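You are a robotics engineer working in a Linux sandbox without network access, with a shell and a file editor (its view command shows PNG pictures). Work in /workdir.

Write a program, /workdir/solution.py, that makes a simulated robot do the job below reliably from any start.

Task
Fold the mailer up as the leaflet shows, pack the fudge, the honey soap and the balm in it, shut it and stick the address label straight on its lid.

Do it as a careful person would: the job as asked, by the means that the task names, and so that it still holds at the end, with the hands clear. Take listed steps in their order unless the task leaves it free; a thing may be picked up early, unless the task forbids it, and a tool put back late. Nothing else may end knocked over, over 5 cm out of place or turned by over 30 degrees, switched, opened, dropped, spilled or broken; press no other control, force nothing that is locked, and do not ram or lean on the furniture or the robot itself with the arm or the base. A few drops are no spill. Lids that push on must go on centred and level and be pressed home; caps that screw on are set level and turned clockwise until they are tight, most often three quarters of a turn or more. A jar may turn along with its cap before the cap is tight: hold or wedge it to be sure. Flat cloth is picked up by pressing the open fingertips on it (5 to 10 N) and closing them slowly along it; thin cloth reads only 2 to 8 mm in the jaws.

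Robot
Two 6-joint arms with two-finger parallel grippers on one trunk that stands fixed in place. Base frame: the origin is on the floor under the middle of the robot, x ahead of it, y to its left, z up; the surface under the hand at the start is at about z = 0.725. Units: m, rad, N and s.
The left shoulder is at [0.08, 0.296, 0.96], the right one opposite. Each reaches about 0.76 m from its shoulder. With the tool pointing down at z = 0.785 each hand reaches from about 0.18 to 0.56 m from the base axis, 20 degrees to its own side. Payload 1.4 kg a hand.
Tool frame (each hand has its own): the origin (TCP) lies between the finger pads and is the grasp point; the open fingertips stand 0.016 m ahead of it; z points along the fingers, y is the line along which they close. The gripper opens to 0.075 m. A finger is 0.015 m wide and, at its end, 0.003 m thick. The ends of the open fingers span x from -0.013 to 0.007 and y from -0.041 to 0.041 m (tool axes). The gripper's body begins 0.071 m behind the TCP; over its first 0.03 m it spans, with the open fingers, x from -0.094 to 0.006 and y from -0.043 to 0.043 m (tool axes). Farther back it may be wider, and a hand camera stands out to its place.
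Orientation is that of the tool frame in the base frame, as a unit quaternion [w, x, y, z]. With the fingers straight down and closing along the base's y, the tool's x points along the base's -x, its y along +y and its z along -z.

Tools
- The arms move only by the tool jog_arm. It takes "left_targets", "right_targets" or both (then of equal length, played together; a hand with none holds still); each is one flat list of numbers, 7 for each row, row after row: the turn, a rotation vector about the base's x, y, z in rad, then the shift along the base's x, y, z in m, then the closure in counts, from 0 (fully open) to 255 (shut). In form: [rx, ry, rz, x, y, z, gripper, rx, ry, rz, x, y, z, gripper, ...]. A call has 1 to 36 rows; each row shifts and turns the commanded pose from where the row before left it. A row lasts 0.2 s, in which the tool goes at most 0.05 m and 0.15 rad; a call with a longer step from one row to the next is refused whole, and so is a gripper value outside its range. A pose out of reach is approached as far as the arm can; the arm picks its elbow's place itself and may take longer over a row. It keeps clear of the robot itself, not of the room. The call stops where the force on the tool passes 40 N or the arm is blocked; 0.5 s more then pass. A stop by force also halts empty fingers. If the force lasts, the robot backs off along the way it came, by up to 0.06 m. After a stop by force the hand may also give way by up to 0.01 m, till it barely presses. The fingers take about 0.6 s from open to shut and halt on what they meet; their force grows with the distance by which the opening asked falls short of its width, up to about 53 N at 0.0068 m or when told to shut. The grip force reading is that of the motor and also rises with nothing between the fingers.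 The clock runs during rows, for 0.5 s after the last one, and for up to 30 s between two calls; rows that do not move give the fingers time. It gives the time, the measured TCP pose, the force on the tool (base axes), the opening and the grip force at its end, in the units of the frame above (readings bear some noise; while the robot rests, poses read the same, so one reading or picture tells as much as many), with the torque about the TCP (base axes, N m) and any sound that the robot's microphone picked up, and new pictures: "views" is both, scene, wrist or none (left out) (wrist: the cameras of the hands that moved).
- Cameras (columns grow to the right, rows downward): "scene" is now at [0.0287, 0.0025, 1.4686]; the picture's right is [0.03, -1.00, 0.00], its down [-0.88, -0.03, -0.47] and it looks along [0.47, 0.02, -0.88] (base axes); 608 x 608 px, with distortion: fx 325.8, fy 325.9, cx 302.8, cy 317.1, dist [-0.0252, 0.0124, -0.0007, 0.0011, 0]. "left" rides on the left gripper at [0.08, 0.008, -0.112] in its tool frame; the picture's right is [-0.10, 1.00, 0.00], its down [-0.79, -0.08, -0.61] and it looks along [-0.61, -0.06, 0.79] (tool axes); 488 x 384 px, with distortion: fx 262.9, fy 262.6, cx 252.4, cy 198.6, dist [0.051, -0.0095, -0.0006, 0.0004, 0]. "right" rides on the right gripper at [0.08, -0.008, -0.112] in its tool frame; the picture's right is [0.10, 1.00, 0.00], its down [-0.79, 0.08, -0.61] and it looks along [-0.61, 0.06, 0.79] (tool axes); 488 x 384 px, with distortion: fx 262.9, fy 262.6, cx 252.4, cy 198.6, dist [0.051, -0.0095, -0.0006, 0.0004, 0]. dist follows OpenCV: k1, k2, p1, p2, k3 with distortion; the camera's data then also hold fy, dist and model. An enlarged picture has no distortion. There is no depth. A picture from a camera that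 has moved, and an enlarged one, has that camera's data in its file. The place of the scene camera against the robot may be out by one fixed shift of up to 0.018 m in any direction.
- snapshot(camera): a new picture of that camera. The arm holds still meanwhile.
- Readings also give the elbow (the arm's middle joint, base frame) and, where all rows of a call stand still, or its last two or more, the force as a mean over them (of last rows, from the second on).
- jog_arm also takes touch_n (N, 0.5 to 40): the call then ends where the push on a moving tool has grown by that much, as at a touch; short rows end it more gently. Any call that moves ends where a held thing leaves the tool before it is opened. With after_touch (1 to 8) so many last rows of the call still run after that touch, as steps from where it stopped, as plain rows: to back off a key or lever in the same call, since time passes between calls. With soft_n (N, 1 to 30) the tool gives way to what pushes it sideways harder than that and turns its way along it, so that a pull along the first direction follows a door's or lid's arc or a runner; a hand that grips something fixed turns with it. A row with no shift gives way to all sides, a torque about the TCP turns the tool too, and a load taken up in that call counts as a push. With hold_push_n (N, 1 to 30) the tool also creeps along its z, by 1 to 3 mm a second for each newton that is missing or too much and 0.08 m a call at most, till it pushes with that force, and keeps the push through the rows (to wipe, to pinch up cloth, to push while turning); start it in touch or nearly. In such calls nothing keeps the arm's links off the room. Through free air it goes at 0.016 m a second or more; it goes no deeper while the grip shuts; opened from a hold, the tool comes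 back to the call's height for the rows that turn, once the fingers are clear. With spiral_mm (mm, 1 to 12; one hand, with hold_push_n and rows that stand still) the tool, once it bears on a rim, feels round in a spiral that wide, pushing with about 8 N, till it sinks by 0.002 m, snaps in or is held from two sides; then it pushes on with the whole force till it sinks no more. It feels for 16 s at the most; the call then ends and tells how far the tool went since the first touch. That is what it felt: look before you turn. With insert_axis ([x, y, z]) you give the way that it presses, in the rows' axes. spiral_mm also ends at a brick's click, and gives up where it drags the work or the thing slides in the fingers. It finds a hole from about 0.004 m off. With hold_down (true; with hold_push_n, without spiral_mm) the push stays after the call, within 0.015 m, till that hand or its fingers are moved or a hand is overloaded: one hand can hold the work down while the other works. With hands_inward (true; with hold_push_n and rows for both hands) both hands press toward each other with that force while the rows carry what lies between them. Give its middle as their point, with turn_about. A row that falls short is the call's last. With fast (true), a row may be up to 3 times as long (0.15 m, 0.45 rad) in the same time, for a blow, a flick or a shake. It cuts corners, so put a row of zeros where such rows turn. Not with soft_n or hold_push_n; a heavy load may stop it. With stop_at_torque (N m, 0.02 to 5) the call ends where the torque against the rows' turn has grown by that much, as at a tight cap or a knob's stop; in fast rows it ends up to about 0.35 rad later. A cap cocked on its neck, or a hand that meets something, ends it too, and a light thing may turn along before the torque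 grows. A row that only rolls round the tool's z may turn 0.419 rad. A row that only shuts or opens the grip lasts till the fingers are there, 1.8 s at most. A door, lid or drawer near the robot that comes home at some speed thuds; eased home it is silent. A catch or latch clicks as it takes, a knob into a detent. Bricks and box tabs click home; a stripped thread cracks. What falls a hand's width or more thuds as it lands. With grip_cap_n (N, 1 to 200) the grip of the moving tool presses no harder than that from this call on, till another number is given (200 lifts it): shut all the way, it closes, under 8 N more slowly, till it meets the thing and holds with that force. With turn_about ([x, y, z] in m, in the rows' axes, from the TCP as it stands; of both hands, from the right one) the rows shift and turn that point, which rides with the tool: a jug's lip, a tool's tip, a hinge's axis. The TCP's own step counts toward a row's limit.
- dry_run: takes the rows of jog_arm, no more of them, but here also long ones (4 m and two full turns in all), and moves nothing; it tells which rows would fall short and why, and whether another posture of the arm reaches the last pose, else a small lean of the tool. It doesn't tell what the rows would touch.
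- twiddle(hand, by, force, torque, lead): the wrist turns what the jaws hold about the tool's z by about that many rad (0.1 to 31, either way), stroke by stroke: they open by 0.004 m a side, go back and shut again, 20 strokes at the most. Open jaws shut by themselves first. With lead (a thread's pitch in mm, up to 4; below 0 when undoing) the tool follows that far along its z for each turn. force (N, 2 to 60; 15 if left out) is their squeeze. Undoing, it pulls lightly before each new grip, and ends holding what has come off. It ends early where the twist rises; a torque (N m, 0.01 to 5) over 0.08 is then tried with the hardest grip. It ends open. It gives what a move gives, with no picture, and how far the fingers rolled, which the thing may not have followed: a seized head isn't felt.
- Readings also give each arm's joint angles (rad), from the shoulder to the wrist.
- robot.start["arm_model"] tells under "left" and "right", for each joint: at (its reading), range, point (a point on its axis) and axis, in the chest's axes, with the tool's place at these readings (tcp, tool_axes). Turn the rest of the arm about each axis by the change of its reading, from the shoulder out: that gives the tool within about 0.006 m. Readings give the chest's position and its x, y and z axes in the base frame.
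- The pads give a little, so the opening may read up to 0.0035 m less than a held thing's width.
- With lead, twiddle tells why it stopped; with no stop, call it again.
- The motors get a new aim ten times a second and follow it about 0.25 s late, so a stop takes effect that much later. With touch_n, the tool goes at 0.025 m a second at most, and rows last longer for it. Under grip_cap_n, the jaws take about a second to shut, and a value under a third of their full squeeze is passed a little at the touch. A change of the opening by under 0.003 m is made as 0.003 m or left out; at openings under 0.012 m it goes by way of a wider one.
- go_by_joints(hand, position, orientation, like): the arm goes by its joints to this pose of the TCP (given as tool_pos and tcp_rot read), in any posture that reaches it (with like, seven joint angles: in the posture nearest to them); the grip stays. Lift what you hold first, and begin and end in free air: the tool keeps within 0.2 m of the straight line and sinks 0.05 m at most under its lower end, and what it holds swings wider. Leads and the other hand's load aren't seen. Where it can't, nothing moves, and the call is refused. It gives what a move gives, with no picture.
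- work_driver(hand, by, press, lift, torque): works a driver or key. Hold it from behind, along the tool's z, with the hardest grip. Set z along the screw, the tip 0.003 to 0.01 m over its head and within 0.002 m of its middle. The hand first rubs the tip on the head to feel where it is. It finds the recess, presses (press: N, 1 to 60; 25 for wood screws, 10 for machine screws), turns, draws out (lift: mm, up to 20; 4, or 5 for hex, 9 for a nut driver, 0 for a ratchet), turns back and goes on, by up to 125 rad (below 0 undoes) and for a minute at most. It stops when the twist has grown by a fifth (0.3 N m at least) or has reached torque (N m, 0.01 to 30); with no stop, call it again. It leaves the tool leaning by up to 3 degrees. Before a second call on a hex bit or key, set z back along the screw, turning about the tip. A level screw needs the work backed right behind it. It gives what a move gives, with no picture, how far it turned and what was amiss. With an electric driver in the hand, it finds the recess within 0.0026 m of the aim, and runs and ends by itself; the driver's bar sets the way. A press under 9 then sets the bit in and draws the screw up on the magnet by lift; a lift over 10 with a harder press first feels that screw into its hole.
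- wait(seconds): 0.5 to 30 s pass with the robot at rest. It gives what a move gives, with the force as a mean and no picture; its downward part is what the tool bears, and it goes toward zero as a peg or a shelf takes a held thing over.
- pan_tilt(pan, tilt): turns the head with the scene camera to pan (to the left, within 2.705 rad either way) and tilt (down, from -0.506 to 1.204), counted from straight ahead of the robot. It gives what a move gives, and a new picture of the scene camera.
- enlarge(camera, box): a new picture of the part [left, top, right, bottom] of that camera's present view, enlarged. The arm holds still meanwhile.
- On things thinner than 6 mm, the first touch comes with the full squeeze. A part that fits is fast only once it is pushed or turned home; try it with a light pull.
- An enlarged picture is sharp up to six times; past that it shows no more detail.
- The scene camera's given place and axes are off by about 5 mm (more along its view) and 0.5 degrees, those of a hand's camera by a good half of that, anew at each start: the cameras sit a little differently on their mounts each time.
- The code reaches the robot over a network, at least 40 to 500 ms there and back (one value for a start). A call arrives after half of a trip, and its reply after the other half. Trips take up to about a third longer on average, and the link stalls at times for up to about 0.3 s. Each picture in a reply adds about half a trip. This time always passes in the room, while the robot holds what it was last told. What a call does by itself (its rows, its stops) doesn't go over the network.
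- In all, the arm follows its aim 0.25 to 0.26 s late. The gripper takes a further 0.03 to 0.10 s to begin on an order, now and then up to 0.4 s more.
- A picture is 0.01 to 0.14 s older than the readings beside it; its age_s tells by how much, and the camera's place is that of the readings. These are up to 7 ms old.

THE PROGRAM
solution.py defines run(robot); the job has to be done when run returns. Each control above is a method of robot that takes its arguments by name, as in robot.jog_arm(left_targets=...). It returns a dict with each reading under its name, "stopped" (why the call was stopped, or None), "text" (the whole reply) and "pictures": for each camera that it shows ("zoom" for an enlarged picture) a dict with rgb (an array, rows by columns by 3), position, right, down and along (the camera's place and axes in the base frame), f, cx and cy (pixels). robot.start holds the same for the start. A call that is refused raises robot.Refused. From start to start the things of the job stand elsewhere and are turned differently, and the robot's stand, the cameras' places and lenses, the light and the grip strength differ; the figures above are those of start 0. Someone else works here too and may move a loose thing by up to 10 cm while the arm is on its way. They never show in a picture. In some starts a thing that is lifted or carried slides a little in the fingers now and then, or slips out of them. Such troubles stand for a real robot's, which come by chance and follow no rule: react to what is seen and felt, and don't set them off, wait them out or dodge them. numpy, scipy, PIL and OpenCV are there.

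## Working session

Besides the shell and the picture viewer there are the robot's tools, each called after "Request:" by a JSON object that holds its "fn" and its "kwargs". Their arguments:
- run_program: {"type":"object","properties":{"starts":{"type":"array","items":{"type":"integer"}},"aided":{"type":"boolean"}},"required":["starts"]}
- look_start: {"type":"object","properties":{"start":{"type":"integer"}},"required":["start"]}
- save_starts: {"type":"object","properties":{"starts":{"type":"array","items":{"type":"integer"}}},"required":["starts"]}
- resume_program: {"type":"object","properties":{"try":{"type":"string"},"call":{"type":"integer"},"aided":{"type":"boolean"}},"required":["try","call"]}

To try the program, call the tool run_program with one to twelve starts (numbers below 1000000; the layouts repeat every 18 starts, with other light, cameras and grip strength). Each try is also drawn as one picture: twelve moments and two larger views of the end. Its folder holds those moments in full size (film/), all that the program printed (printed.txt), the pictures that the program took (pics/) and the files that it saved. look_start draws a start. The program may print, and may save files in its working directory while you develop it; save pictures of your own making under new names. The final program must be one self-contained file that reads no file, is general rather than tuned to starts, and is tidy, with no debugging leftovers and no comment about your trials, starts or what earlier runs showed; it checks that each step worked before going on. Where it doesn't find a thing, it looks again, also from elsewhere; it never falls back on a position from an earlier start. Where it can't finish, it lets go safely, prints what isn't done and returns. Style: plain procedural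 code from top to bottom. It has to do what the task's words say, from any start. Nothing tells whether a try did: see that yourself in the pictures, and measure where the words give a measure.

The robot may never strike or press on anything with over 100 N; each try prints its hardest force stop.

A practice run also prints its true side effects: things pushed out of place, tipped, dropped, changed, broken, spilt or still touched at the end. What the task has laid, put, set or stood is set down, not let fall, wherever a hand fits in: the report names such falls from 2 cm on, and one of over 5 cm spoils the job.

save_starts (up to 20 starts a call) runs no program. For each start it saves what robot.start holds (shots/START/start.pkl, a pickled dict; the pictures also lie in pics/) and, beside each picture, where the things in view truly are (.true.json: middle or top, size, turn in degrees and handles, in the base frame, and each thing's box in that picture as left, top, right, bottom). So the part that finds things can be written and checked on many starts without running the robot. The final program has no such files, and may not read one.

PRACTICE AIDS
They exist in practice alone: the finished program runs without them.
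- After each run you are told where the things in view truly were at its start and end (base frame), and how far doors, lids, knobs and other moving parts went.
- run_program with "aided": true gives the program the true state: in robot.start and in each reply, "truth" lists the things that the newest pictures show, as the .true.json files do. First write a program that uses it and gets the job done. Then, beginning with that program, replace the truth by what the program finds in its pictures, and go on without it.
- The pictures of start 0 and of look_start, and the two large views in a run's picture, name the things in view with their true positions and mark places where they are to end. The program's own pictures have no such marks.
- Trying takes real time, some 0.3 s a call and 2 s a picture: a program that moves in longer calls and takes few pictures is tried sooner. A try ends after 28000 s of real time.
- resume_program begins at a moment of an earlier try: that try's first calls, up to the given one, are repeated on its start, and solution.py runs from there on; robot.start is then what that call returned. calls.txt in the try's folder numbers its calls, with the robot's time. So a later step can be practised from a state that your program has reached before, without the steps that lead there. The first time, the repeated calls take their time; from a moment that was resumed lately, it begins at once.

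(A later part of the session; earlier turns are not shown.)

```bash
cd /workdir; wc -l src/*.py dev/*.py | tail -40
```

```text
    17 dev/layouts.py
    42 dev/lib0.py
    17 dev/m.py
    18 dev/o1.py
    22 dev/o2.py
    23 dev/o3.py
    17 dev/o4.py
    18 dev/o5.py
    12 dev/o6.py
    17 dev/o7.py
    12 dev/o8.py
     7 dev/o9.py
    67 dev/off.py
   151 dev/old_60_fold.py
     1 dev/poses.py
    25 dev/rect.py
    70 dev/vis0.py
    19 dev/x0.py
    15 dev/x1.py
    44 dev/x10.py
    40 dev/x11.py
    41 dev/x11b.py
    39 dev/x11c.py
    43 dev/x11d.py
    43 dev/x11e.py
    38 dev/x11f.py
    13 dev/x12.py
    20 dev/x13.py
     9 dev/x2.py
    19 dev/x3.py
    38 dev/x4.py
    22 dev/x5.py
    34 dev/x6.py
    37 dev/x7.py
    25 dev/x8.py
    20 dev/x9.py
    14 dev/y1.py
    18 dev/y2.py
    10 dev/y3.py
  2535 total
```

```bash
cd /workdir; cat src/10_base.py src/20_arm.py src/35_model.py
```

```text
"""Fold a roll-end mailer, pack it, shut it and label it.

Poses are 4x4 matrices. Lengths are in millimetres and angles in degrees, except at the robot's interface.
The mailer's frame lies under the middle of its floor: u towards the lid, v to the left, w up.
"""
import re

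import cv2
import numpy as np
from scipy.ndimage import map_coordinates

SIDES = ("left", "right")
SIGN = {"left": 1, "right": -1}
OTHER = {"left": "right", "right": "left"}
TABLE = 725.0
TIP = 16.0
OPEN = 75.0
JOINTS = [0, 1, 3, 4, 5, 6]
STIFFNESS = np.array([500, 500, 350, 18, 13, 11.0])
FRICTION = np.radians([0.04, 0.14, 0.15, 0.3, 0.33, 0.33])
X, Y, Z = np.eye(3)
S = {}


class Failed(Exception):
    """A step did not work and cannot be made good."""


# ---------------------------------------------------------------- geometry

def vec(*a):
    return np.array(a, float)


def unit(v):
    v = np.asarray(v, float)
    return v / np.linalg.norm(v, axis=-1, keepdims=True)


def rodrigues(w):
    return cv2.Rodrigues(np.asarray(w, float))[0]


def rotvec(R):
    w = 0.5 * vec(R[2, 1] - R[1, 2], R[0, 2] - R[2, 0], R[1, 0] - R[0, 1])
    s, c = np.linalg.norm(w), 0.5 * (R[0, 0] + R[1, 1] + R[2, 2] - 1)
    if s < 1e-6:
        return w if c > 0 else cv2.Rodrigues(np.ascontiguousarray(R[:3, :3]))[0].ravel()
    return w * np.arctan2(s, c) / s


def pose(R=None, p=(0, 0, 0)):
    T = np.eye(4)
    if R is not None:
        T[:3, :3] = R[:3, :3]
    T[:3, 3] = p
    return T


def shift(*p):
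    return pose(None, p if len(p) == 3 else p[0])


def turn(axis, degrees, about=(0, 0, 0)):
    R = rodrigues(unit(axis) * np.radians(degrees))
    return pose(R, about - R @ np.asarray(about, float))


def twist(x):
    return pose(rodrigues(x[:3]), x[3:6])


def inv(T):
    return pose(T[:3, :3].T, -T[:3, :3].T @ T[:3, 3])


def apply(T, points):
    return np.asarray(points, float) @ T[:3, :3].T + T[:3, 3]


def squared_up(R):
    u, _, vt = np.linalg.svd(np.asarray(R, float))
    return u @ vt


def blend(A, B, s):
    R = rodrigues(s * rotvec(B[:3, :3] @ A[:3, :3].T)) @ A[:3, :3]
    return pose(R, A[:3, 3] + s * (B[:3, 3] - A[:3, 3]))


def gap(A, B):
    """Distance (mm) and angle (degrees) between two poses."""
    return np.linalg.norm(A[:3, 3] - B[:3, 3]), np.degrees(np.linalg.norm(rotvec(A[:3, :3] @ B[:3, :3].T)))


def heading(T):
    return np.degrees(np.arctan2(T[1, 0], T[0, 0]))


def wrap(degrees, period=360.0):
    return (degrees + period / 2) % period - period / 2


def hand(p, yaw=0.0, pitch=0.0, roll=0.0):
    """Pose of the fingertips at p. With no angles they point down and the hand's camera is on the -x side.

    yaw turns the hand about the vertical, pitch swings the tips away from the camera's side,
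    roll swings them to the hand's left.
    """
    down = pose(np.diag([-1.0, 1.0, -1.0]))
    return shift(p) @ turn(Z, yaw) @ turn(Y, -pitch) @ turn(X, roll) @ down


def gauss_newton(residuals, x, steps, rounds=6):
    """Least squares with numeric derivatives; returns the solution and its normal matrix."""
    x = np.array(x, float)
    for _ in range(rounds):
        r = residuals(x)
        J = np.stack([(residuals(x + d) - r) / s for d, s in zip(np.diag(steps), steps)], 1)
        x -= np.linalg.solve(J.T @ J, J.T @ r)
    return x, J.T @ J


# ---------------------------------------------------------------- arms

def read_arm(start, side):
    """Kinematic model of an arm. Its tool point is the middle of the fingertips."""
    m = start["arm_model"][side]
    chest = 1e3 * np.array(start["chest position"])
    tcp = pose(squared_up(np.array(m["tool_axes"]).T), 1e3 * np.array(m["tcp"]) + chest)
    arm = {"at": np.array(m["at"])[JOINTS], "range": np.array(m["range"])[JOINTS],
           "point": 1e3 * np.array(m["point"])[JOINTS] + chest, "axis": unit(np.array(m["axis"])[JOINTS]),
           "tip": tcp @ shift(0, 0, TIP), "error": np.zeros(18), "views": [], "width": OPEN, "lost": False}
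    arm["eye"] = inv(arm["tip"]) @ given_camera(start["pictures"][side])
    arm["aim"] = np.array(start[side + "_joint angles"])[JOINTS]
    arm["sent"] = read_tcp(start, side)
    return arm


def read_tcp(reply, side):
    w, *v = reply[side + "_tcp_rot"]
    n = np.linalg.norm(v)
    return pose(rodrigues(np.array(v) / n * 2 * np.arctan2(n, w)), 1e3 * np.array(reply[side + "_tool_pos"]))


def chain(arm, q):
    """Fingertip pose, joint points and joint axes of the nominal arm."""
    R, t, points, axes = np.eye(3), np.zeros(3), [], []
    for point, axis, angle in zip(arm["point"], arm["axis"], q - arm["at"]):
        points.append(R @ point + t)
        axes.append(R @ axis)
        R = R @ rodrigues(axis * angle)
        t = points[-1] - R @ point
    return pose(R, t) @ arm["tip"], np.array(points), np.array(axes)


def mount(arm, error):
    return shift(arm["point"][0]) @ twist(error[6:12]) @ shift(-arm["point"][0])


def true_tip(arm, q, error=None):
    error = arm["error"] if error is None else error
    return mount(arm, error) @ chain(arm, q + error[:6])[0]


def true_eye(arm, q, error=None):
    error = arm["error"] if error is None else error
    return true_tip(arm, q, error) @ arm["eye"] @ twist(error[12:])


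def solve(arm, T, q=None):
    """Joint readings that truly bring the fingertips to T, and how far (mm) they fall short."""
    offset = arm["error"][:6]
    goal = inv(mount(arm, arm["error"])) @ T
    q = np.array(arm["aim"] if q is None else q)
    low, high = arm["range"].T + [[0.02], [-0.02]]
    for _ in range(40):
        now, points, axes = chain(arm, q + offset)
        e = np.r_[goal[:3, 3] - now[:3, 3], 150 * rotvec(goal[:3, :3] @ now[:3, :3].T)]
        if np.linalg.norm(e) < 0.02:
            break
        J = np.vstack([np.cross(axes, now[:3, 3] - points).T, 150 * axes.T])
        step = J.T @ np.linalg.solve(J @ J.T + 25 * np.eye(6), e)
        q = np.clip(q + step * min(1, 0.4 / np.abs(step).max()), low, high)
    return q, np.linalg.norm(e)


def joints(side):
    return np.array(S["reply"][side + "_joint angles"])[JOINTS]


def tip(side):
    """Where the fingertips truly are."""
    return true_tip(S[side], joints(side))


def aim(side):
    """Where the fingertips were last told to be."""
    return true_tip(S[side], S[side]["aim"])


def opening(side):
    return 1e3 * S["reply"][side + "_gripper_width"]


def force(side):
    return np.array(S["reply"][side + "_contact_force"])


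def posture(side, T):
    """Joint readings for a pose, in the arm's usual posture; None where it is out of reach."""
    q, short = solve(S[side], T, S[side]["at"])
    return q if short < 0.5 else None


def waypoints(side, path, speed):
    """Cuts a path into rows of (joint readings, opening).

    Its items are poses (reached in a straight line), joint readings, openings, or pairs of a place and an opening.
    """
    arm = S[side]
    T, width, q, rows = aim(side), arm["width"], arm["aim"], []
    for item in path:
        place, goal_width = item if isinstance(item, tuple) else (T, item) if np.isscalar(item) else (item, width)
        by_joints, start = place.ndim == 1, q
        goal = true_tip(arm, place) if by_joints else place
        far, angle = gap(T, goal)
        if by_joints:
            passed = [true_tip(arm, start + s * (place - start)) for s in np.linspace(0, 1, 9)]
            far, angle = 8 * np.max([gap(A, B) for A, B in zip(passed, passed[1:])], 0)
        count = max(1, int(np.ceil(max(far / (0.2 * speed), angle / min(8.0, 0.2 * speed), abs(goal_width - width) / 25) - 1e-3)))
        for s in np.arange(1, count + 1) / count:
            q, short = (start + s * (place - start), 0) if by_joints else solve(arm, blend(T, goal, s), q)
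            if short > 8:
                raise Failed(f"the {side} hand cannot reach {np.round(goal[:3, 3])}")
            rows.append((q, width + (goal_width - width) * s))
        T, width = goal, goal_width
    return rows


def move(paths, speed=150.0, settle=0, views=None, **options):
    """Plays a path for one hand or both ({side: path}); the shorter one is stretched to end with the other."""
    plans = {side: waypoints(side, path, speed) for side, path in paths.items()}
    count = max(len(rows) for rows in plans.values())
    for side, rows in plans.items():
        knots = np.array([np.r_[S[side]["aim"], S[side]["width"]]] + [np.r_[q, width] for q, width in rows])
        at = np.r_[np.arange(1, count + 1) * len(rows) / count, [len(rows)] * settle]
        plans[side] = np.stack([np.interp(at, np.arange(len(knots)), column) for column in knots.T], 1)
    total = count + settle
    size = int(np.ceil(total / np.ceil(total / 36)))
    for first in range(0, total, size):
        call, sent = dict(options), {}
        for side, rows in plans.items():
            call[side + "_targets"], sent[side] = targets(side, rows[first:first + size])
        if views and first + size >= total:
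            call["views"] = views
        S["reply"] = S["robot"].jog_arm(**call)
        if S["reply"]["stopped"] or any("out of reach" in key for key in S["reply"]):
            for side in plans:
                take_stock(side, sent[side])
            break
    return S["reply"]


def targets(side, rows):
    """The robot's relative rows for these joint readings and openings, and the commanded poses they pass."""
    arm, flat = S[side], []
    sent = [arm["sent"]]
    for row in rows:
        T = chain(arm, row[:6])[0] @ shift(0, 0, -TIP)
        w, d = rotvec(T[:3, :3] @ arm["sent"][:3, :3].T), (T[:3, 3] - arm["sent"][:3, 3]) / 1e3
        w, d = w * min(1, 0.149 / (np.linalg.norm(w) + 1e-9)), d * min(1, 0.0498 / (np.linalg.norm(d) + 1e-9))
        arm["sent"] = pose(rodrigues(w) @ arm["sent"][:3, :3], arm["sent"][:3, 3] + 1e3 * d)
        arm["aim"], arm["width"] = row[:6], row[6]
        flat += [*map(float, w), *map(float, d), float(np.clip(255 * (1 - row[6] / OPEN), 0, 255))]
        sent.append(arm["sent"])
    return flat, sent


def take_stock(side, sent):
    """After a stop the robot's command lies on the last row's line, as far along as the hand got, or at the hand."""
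    arm, why = S[side], S["reply"]["stopped"] or ""
    T = chain(arm, joints(side))[0] @ shift(0, 0, -TIP)
    row = re.search(r"row (\d+)", why)
    if row and "row's line" in why:
        A, B = sent[int(row[1]) - 1:][:2]
        d = B[:3, 3] - A[:3, 3]
        T = blend(A, B, (T[:3, 3] - A[:3, 3]) @ d / (d @ d) if d @ d > 0.01 else 0)
    arm["sent"], arm["lost"] = T, True
    arm["aim"] = solve(dict(arm, error=np.zeros(18)), T @ shift(0, 0, TIP), joints(side))[0]


def go(side, *path, **options):
    return move({side: path}, **options)


def travel(goals, width=None):
    """Goes through free air by the joints ({side: pose}).

    There an arm rests where it is told to, which shows where the robot has left its command after a stop.
    """
    for _ in range(3):
        paths = {side: [(posture(side, goal), S[side]["width"] if width is None else width)] for side, goal in goals.items()}
        for side in goals:
            if paths[side][0][0] is None:
                raise Failed(f"the {side} hand cannot reach {np.round(goals[side][:3, 3])}")
        before = {side: joints(side) for side in goals}
        move(paths, speed=220, settle=1)
        for side in goals:
            arm = S[side]
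            q = joints(side) + FRICTION * np.sign(joints(side) - before[side])
            far, angle = gap(true_tip(arm, q), goals[side])
            arm["lost"] = arm["lost"] and (far > 4.0 or angle > 1.5)
            if arm["lost"]:
                print("   [resync]", side, far, angle)  #D
                arm["aim"], arm["sent"] = q, chain(arm, q)[0] @ shift(0, 0, -TIP)
        if not any(S[side]["lost"] for side in goals):
            return


# ---------------------------------------------------------------- the mailer's panels and creases

CARD = 3.0
HALF_PANELS = {  # parent, crease's axis, a point on it, outline of the left half or left panel on the flat blank
    "floor": (None, Y, (0, 0), [(-56.5, 0), (-56.5, 93.4), (56.5, 93.4), (56.5, 0)]),
    "front": ("floor", Y, (-56.5, 0), [(-108.2, 0), (-111.3, 7.4), (-118.7, 10.5), (-118.7, 90.3), (-56.5, 90.3), (-56.5, 0)]),
    "back": ("floor", -Y, (56.5, 0), [(56.5, 0), (56.5, 90.3), (119.06, 90.3), (119.06, 0)]),
    "lid": ("back", -Y, (119.06, 0), [(119.06, 0), (119.06, 83.6), (228.6, 83.6), (228.6, 0)]),
    "tuck": ("lid", -Y, (228.6, 0), [(228.6, 0), (228.6, 77.6), (266, 77.6), (275, 75.2), (282.8, 68), (286, 60), (286, 0)]),
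    "front ear": ("front", X, (0, 89.85), [(-116.9, 89.85), (-115, 117.8), (-101.8, 142.3), (-63.6, 142.3), (-59.8, 138.6), (-59.8, 89.85)]),
    "back ear": ("back", X, (0, 89.85), [(59.8, 89.85), (59.8, 138.6), (63.6, 142.3), (101.8, 142.3), (115, 117.8), (116.9, 89.85)]),
    "wing": ("lid", X, (0, 82.1), [(122, 82.1), (126.6, 99.2), (133.8, 109.6), (143.9, 119), (156, 127.8), (169.2, 136.3),
                                   (203.8, 136.3), (223.2, 82.1)]),
    "outer": ("floor", X, (0, 93.4), [(-57.9, 93.4), (-57.9, 156.3), (57.9, 156.3), (57.9, 93.4)]),
    "top": ("outer", X, (0, 156.3), [(-53.8, 156.3), (-53.8, 163.1), (53.8, 163.1), (53.8, 156.3)]),
    "inner": ("top", X, (0, 163.1), [(-53.6, 163.1), (-50.9, 224), (50.9, 224), (53.6, 163.1)]),
}


def build_panels():
    panels = {}
    for name, (parent, axis, (u, v), half) in HALF_PANELS.items():
        half = np.array(half, float)
        if v == 0:
            panels[name] = (parent, axis, vec(u, 0, CARD / 2), np.vstack([half, half[-2:0:-1] * [1, -1]]))
        for side in SIDES if v else ():
            above = parent if parent in panels else f"{side} {parent}"
            panels[f"{side} {name}"] = (above, SIGN[side] * axis, vec(0, SIGN[side] * v, CARD / 2), (half * [1, SIGN[side]])[::SIGN[side]])
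    return panels


PANELS = build_panels()


def panel_pose(name, angles):
    """Carries points of a panel from the flat blank to their place in the mailer's frame."""
    parent, axis, point, _ = PANELS[name]
    return np.eye(4) if parent is None else panel_pose(parent, angles) @ turn(axis, angles.get(name, 0.0), point)
```

```bash
cd /workdir; cat src/60_handling.py src/70_fold.py
```

```text
# ---------------------------------------------------------------- ways of handling card

FINGERS = np.array([(x, y * np.interp(h, (0, 15, 28, 42, 58), (3, 5, 8, 13, 19)), -h) for h in range(0, 60, 2) for y in (-1, 1)
                    for x in np.linspace(7, -4 - 0.97 * h, 8)])


def pause(seconds):
    S["reply"] = S["robot"].wait(seconds=seconds)


def up(height, T):
    return shift(0, 0, height) @ T


def here(side):
    """The fingertips' place in the mailer's frame."""
    return apply(inv(S["box"]), tip(side)[:3, 3])


def on(name, angle, point):
    """Where a point given on the flat blank lies in the mailer's frame, when its panel is folded by this angle."""
    return apply(panel_pose(name, {**S["angles"], name: angle}), point)


def from_side(side, p, behind, above, spin=0.0):
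    """The hand reaching in to p from its own side, its wrist swung by these angles towards the lid and upwards."""
    sign = SIGN[side]
    return S["box"] @ hand(p, -sign * behind, 0, -sign * (90 - above)) @ turn(Z, sign * spin)


def touching(name, angle, point, T):
    """The shut hand, turned as T, with its tips at a point of a folded panel and backed off till it only touches the outside."""
    panel = S["box"] @ panel_pose(name, {**S["angles"], name: angle})
    T = pose(T, apply(panel, (*point, CARD / 2)))
    p = apply(inv(panel) @ T, FINGERS)
    outline = PANELS[name][3].astype(np.float32)
    over = np.array([cv2.pointPolygonTest(outline, (float(u), float(v)), False) >= 0 for u, v, _ in p])
    return shift(-panel[:3, 2] * np.max(p[over, 2])) @ T


def reached(side, T):
    q, short = solve(S[side], T, joints(side))
    if short > 8:
        raise Failed(f"the {side} hand cannot reach {np.round(T[:3, 3])}")
    return q


def lead(side, T, width=None, **options):
    """Goes to a pose against a load, ahead of it by as much as the soft joints are now behind."""
    q = reached(side, T) + S[side]["aim"] - joints(side)
    return go(side, (q, S[side]["width"] if width is None else width), **{"speed": 80, **options})


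def loaded(side, T, push, point=(0, 0, 0)):
    """Joint aims that make the soft arm rest at T while a point of the hand pushes with this force (N)."""
    q = reached(side, T)
    now, points, axes = chain(S[side], q)
    return q + np.cross(axes, (apply(now, point) - points) / 1e3) @ push / STIFFNESS


def bear_down(side, spot, load, aside=0.0):
    """From a place without load just above a spot, presses down on it with about this force, and with another aside."""
    free = force(side)[2]
    go(side, loaded(side, up(-load / 12, spot), aside - 0.8 * load * Z), speed=40, settle=2)
    for _ in range(4):
        missing = load - (force(side)[2] - free)
        if abs(missing) < 1.5 + 0.1 * load:
            break
        go(side, up(-np.clip(missing / 4, -2, 3), aim(side)), speed=20, settle=2)


def hold(side, spot, load, aside=0.0):
    """Presses the shut fingers on a spot of the mailer, which follows them as far as they slide."""
    travel({side: up(80, spot)}, 0.0)
    go(side, up(6, spot), settle=1)
    bear_down(side, spot, load, aside)
    S["box"] = shift((tip(side) - spot)[:3, 3] * (1, 1, 0)) @ S["box"]


def ease_off(*sides, rise=60):
    """Lets the arms' springs relax and lifts the hands."""
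    move({side: [up(2, tip(side)), up(10, tip(side))] for side in sides}, speed=50)
    move({side: [up(rise, aim(side))] for side in sides}, speed=200)


def drag(goal, spots):
    """Slides the mailer over the table under the fingertips of both hands."""
    travel({side: up(90, S["box"] @ spots[side]) for side in SIDES}, 0.0)
    move({side: [up(6, S["box"] @ spots[side])] for side in SIDES}, settle=1)
    for side in SIDES:
        bear_down(side, S["box"] @ spots[side], 9)
    carry = goal @ inv(S["box"])
    ends = {side: carry @ tip(side) for side in SIDES}
    for _ in range(3):
        move({side: [shift((ends[side] - tip(side))[:3, 3] * (1, 1, 0)) @ aim(side)] for side in SIDES}, speed=60, settle=1)
    ease_off(*SIDES)
    S["box"] = blend(S["box"], goal, 0.85)


def take_handle(side):
    """Pinches the raised front wall, stands it upright and holds the mailer down by it."""
    def grip(angle):
        return S["box"] @ turn(Y, angle - 90, (-56.5, 0, CARD / 2)) @ hand((-56.5, SIGN[side] * 38, 27), -SIGN[side] * 90, 33)

    G = grip(S["angles"]["front"])
    travel({side: up(40, G @ shift(0, 0, -45))}, 36.0)
    go(side, G @ shift(0, 0, -45), G, speed=100, settle=1)
    go(side, 0.0, settle=3, grip_cap_n=200)
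    go(side, grip(90), speed=40, settle=1)
    S["angles"]["front"] = 90.0
    bear_down(side, grip(90), 10)
    look_at_mailer()
    S["handle"] = inv(S["box"]) @ tip(side)
    st("handle", side); show(); print(opening(side))  #D


def leave_handle(side):
    go(side, tip(side), speed=40)
    go(side, 25.0, settle=1)
    go(side, aim(side) @ shift(0, 0, -50), up(50, aim(side) @ shift(0, 0, -60)), speed=150)
    S["angles"]["front"] = 84.0


# ---------------------------------------------------------------- folding

def wing_stroke():
    """The shut fingertips slide over the table against the left wing's edge, push on it and lift it."""
    def pusher(angle, w, push=0.0, short=0.0):
        a, before = np.radians((angle, start))
        T = S["box"] @ hand((186, 84 + short + 54 * np.cos(a), w + 54 * (np.sin(a) - np.sin(before))), 0, 5, -12)
        return loaded("left", T, -push * S["box"][:3, 1]) if push else T

    start = max(0.0, S["angles"]["left wing"])
    travel({"left": pusher(start, 70, short=8)}, 0.0)
    go("left", pusher(start, 6, short=8), settle=1)
    bear_down("left", pusher(start, 0, short=8), 6)
    w = apply(inv(S["box"]), aim("left")[:3, 3])[2]
    go("left", *[pusher(start, w + rise, push) for push, rise in ((1, 3), (3.5, 3), (3.5, 3), (3.5, -1), (13, 0))], speed=25, settle=1)
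    st("in", "left")  #D
    go("left", *[pusher(start, w + rise, 13) for rise in (2, 4, 6)],
       *[pusher(start + (72 - start) * s, w + 6, push) for s, push in zip(np.arange(1, 9) / 8, (13, 13, 13, 13, 10, 7, 5, 4))], speed=30)
    pause(3)
    st("bent", "left")  #D
    go("left", pusher(50, w + 20, short=10), pusher(0, 110, short=30), speed=100)


def bend_wing():
    """Bends the left wing up from the flat blank, so that it can be pinched."""
    hold("right", S["box"] @ hand((160, -10, CARD), 40, 32), 25, 5 * S["box"][:3, 1])
    S["angles"]["left wing"] = 0.0
    for _ in range(5):
        wing_stroke()
        S["angles"]["left wing"] += 20
        print(look_at_mailer(**{"left wing": 30})); show()  #D
        if S["angles"]["left wing"] > 28:
            break
    ease_off("right")
    park(*SIDES)
    look_at_mailer()
    show(); truth()  #D


def lift_lid():
    """Pinches the bent wing and swings lid and back wall up by it."""
    def grip(back, lid, wing):
        flat = hand((184, 116, CARD / 2), 0, 0, -90)
        return S["box"] @ panel_pose("left wing", {"back": back, "lid": lid, "left wing": wing}) @ flat

    hold("right", S["box"] @ hand((-32, -5, CARD), 90, 17, -17), 22)
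    wing = S["angles"]["left wing"]
    travel({"left": grip(0, 0, wing) @ shift(0, 0, -70)}, 22.0)
    go("left", grip(0, 0, wing), speed=100, settle=1)
    st("around", "left", "right")  #D
    go("left", 0.0, settle=3)
    st("pinched", "left"); print(opening("left"))  #D
    for angles in ((15, 0, wing), (35, 0, 35), (55, -5, 25), (72, -15, 15), (88, -27, 5)):
        lead("left", grip(*angles))
        st(angles, "left", "right")  #D
    pause(2)
    go("left", grip(70, -15, 10), grip(50, -5, 15), speed=100)
    go("left", 30.0, settle=1)
    go("left", aim("left") @ shift(0, 0, -50))
    S["angles"].update({"back": 48.0, "lid": -5.0, "left wing": 15.0})
    look_at_mailer(back=15, lid=10)
    show(); truth()  #D


def raise_back_wall():
    """Pushes the half-raised back wall far over from outside, so that it springs back to about upright."""
    def pusher(angle, r, v, behind, above):
        return from_side("left", on("back", angle, (56.5 + r, v, -5)), behind, above)

    now = S["angles"]["back"] - 6
    go("left", (pusher(now, 70, 165, 12, 18), 0.0), pusher(now, 70, 74, 12, 18), settle=1)
    st("behind", "left")  #D
    for angle, r, behind, above in ((70, 60, 12, 18), (88, 55, 10, 20), (102, 53, 10, 25), (114, 52, 10, 30), (126, 52, 8, 35),
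                                    (137, 52, 6, 38), (146, 52, 4, 40), (154, 52, 4, 40), (156, 52, 4, 40)):
        lead("left", pusher(angle, r, 74, behind, above))
        st(angle, "left")  #D
    pause(6)
    go("left", *[pusher(angle, 53, v, 10, above) for angle, v, above in ((110, 74, 30), (75, 74, 18), (75, 170, 18))], speed=80)
    ease_off("right")
    go("left", up(100, aim("left")))
    park(*SIDES)
    S["angles"].update(back=80.0, lid=-25.0)
    look_at_mailer(back=10, lid=20)
    show(); truth()  #D


def raise_front_wall():
    """Rocks the mailer back by its lid, sets a fingertip under the front wall and pushes that far over."""
    def rocker(angle):
        a, b = apply(turn(Y, angle, (57, 0, 0)) @ panel_pose("lid", S["angles"]), [(119, 20, 4.5), (229, 20, 4.5)])
        return S["box"] @ hand(a + (b - a) * (126 - a[0]) / (b[0] - a[0]), -45, 30)

    def pusher(u, w, lean):
        return S["box"] @ hand((u, -25, w), 90, 10, -lean)

    def pushing(angle):
        lean = np.interp(angle, (20, 70, 150), (22, 30, 48))
        face = np.radians(lean - 8)
        u, _, w = on("front", angle, (-103.5, 0, -3))
        if angle < 70:
            u, _, w = on("front", angle, (-118.7, 0, 0)) + 18 * vec(np.sin(face), 0, -np.cos(face)) - 4.5 * X
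        return pusher(u, max(w, 5), lean)

    travel({"right": pusher(-140, 60, 12), "left": shift(-30, 0, 30) @ rocker(0)}, 0.0)
    go("left", rocker(-2), settle=1)
    for angle in (8, 16, 22, 27):
        lead("left", rocker(angle), speed=50, settle=1)
    go("right", pusher(-135, 14, 15), pusher(-104, 8, 22), speed=80, settle=1)
    bear_down("right", pusher(-104, 0, 22), 5)
    st("under", "right", "left")  #D
    go("left", shift(-30, 0, 70) @ aim("left"), speed=60)
    spot = S["box"] @ hand((10, -15, CARD), -90, 22)
    travel({"left": up(100, spot)})
    go("left", up(22, spot), up(12, spot), speed=80, settle=1)
    bear_down("left", spot, 22)
    S["angles"].update(front=20.0, back=S["angles"]["back"] - 8)
    look_at_mailer(front=15)
    st("held", "right", "left"); show()  #D
    for angle in (30, 42, 55, 72, 88, 102, 115, 127, 137, 145, 150, 152):
        lead("right", pushing(angle))
        st(angle, "right")  #D
    pause(6)
    go("right", pushing(120), pushing(90), pushing(72), shift(-15, 0, 80) @ pushing(72), speed=80)
    ease_off("left")
    park(*SIDES)
    S["angles"]["front"] = 82.0
    look_at_mailer()
    show(); truth()  #D


EAR_WAYS = {  # the ear's angle, then yaw, pitch and roll of the left hand that pushes it
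    "front": ((-15, -85, 30, 15), (10, -70, 40, 5), (40, -45, 45, -10), (70, -20, 40, -25), (95, 0, 30, -35), (120, 0, 22, -42),
              (138, 0, 18, -45), (153, 0, 15, -45)),
    "back": ((-25, -10, 20, -45), (10, -20, 35, -35), (40, -30, 45, -30), (70, -30, 45, -30), (95, -30, 45, -30), (120, -30, 45, -30),
             (138, -30, 45, -30), (153, -30, 45, -30))}


def fold_ear(side, wall):
    """Pushes an ear far in with the fingertips, so that it springs back to a right angle."""
    name, sign = f"{side} {wall} ear", SIGN[side]
    point = (-86 if wall == "front" else 86, sign * 130)
    way = [touching(name, angle, point, S["box"] @ hand((0, 0, 0), sign * yaw, pitch, sign * roll))
           for angle, yaw, pitch, roll in EAR_WAYS[wall]]
    outside = shift(S["box"][:3, 1] * sign * 30) @ way[0]
    travel({side: up(70, outside)}, 0.0)
    go(side, outside, way[0], speed=100, settle=1)
    for T in way[1:]:
        lead(side, T)
    pause(4)
    st("ear", side)  #D
    go(side, way[5], way[4], way[3], up(70, way[3]), speed=100)
    S["angles"][name] = 88.0


def straighten_back_wall(side):
    """Nudges the back wall upright, where its crease's friction holds it."""
    def pusher(angle, v=74):
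        return from_side(side, on("back", angle, (105, SIGN[side] * v, -5)), 10, 20)

    travel({side: up(40, pusher(58, 170))}, 0.0)
    go(side, pusher(58, 150), pusher(58), speed=100, settle=1)
    for angle in (78, 90, 93):
        lead(side, pusher(angle), settle=1)
    go(side, pusher(72), pusher(72, 170), up(80, pusher(72, 170)), speed=100)
    S["angles"]["back"] = 82.0


def straddling(side, outer, top, inner, r, low, u, pitch):
    """The open hand with one fingertip on the outer wall and one on the inner wall, folded by these angles; also its opening."""
    sign, angles = SIGN[side], {"left outer": outer, "left top": top, "left inner": inner}
    a = apply(panel_pose("left inner", angles), (0, 163.1 + r, -0.5))[1:]
    b = apply(panel_pose("left outer", angles), (0, 93.4 + low, -0.5))[1:]
    (v, w), (dv, dw) = (a + b) / 2, a - b
    lean = 90 - np.degrees(np.arctan2(-dv, dw))
    return S["box"] @ shift(u, sign * v, w) @ turn(X, -sign * lean) @ hand((0, 0, 0), 0, pitch), np.clip(np.hypot(dv, dw), 13, OPEN)


def raise_side(side):
    """Tilts the mailer by its front wall, sets the fingertips under the side wall and stands that up."""
    sign, other = SIGN[side], OTHER[side]

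    def tilted(angle):
        return turn(X, sign * angle, (0, -sign * 93, 0))

    def under(tilt, angle, above, r=112, below=0):
        a = np.radians(angle)
        p = apply(tilted(tilt), (-15, sign * (93.4 + r * np.cos(a)), 1.5 + r * np.sin(a))) - below * Z
        return from_side(side, p, -8, above)

    go(other, tip(other), S["box"] @ tilted(24) @ S["handle"], speed=50, settle=1)
    st("tilted", other)  #D
    travel({side: up(60, under(24, 0, 22, 170, 25))}, 0.0)
    go(side, under(24, 0, 22, 170, 25), under(24, 0, 22, 112, 25), under(24, 0, 20, 112, 8), speed=100, settle=1)
    st("under", side); photo("under")  #D
    move({other: [S["box"] @ tilted(12) @ S["handle"], up(2, S["box"] @ S["handle"])],
          side: [under(12, 28, 18), under(0, 55, 16)]}, speed=40, settle=1)
    bear_down(other, S["box"] @ S["handle"], 12)
    st("lowered", side, other)  #D
    for angle in (62, 72):
        lead(side, under(0, angle, 15))
    S["angles"].update({f"{side} outer": 67.0, f"{side} top": 7.0, f"{side} inner": 7.0})
    look_at_mailer()
    st("raised", side, other); show()  #D


def roll_side(side):
    """Rolls the inner wall over the ears between the two fingertips, then presses the wall down till its tabs click."""
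    for state in ((88, 20, 16, 44, 38, -10, 10), (91, 42, 20, 46, 40, 5, 22), (91, 55, 38, 46, 34, 18, 33), (91, 68, 50, 46, 28, 28, 42),
                  (91, 78, 66, 46, 25, 33, 47), (91, 77, 86, 46, 22, 33, 49), (90, 72, 102, 46, 21, 31, 51)):
        lead(side, *straddling(side, *state), speed=60, settle=1)
        st(state[:3], side)  #D
    go(side, 0.0, grip_cap_n=3, settle=4)
    leave_handle(OTHER[side])
    park(OTHER[side])
    st("squeezed", side); print(opening(side))  #D
    spot, free, clicks = tip(side), force(side)[2], 0
    for k in range(1, 12):
        reply = go(side, up(-2.0 * k, true_tip(S[side], loaded(side, spot, -min(2.0 * k, 14) * Z, (6, 0, -75)))), speed=20, settle=1)
        clicks += reply["text"].count("click")
        st(k, side)  #D
        if force(side)[2] - free > 27:
            break
    go(side, up(3, tip(side)), speed=30)
    go(side, 24.0, grip_cap_n=200, settle=1)
    go(side, aim(side) @ shift(0, 0, -60), up(60, aim(side) @ shift(0, 0, -70)), speed=100)
    park(side)
    S["angles"].update({f"{side} {name}": 90.0 for name in ("outer", "top", "inner")}, front=88.0, back=88.0)
    look_at_mailer()
    show(); truth()  #D
```

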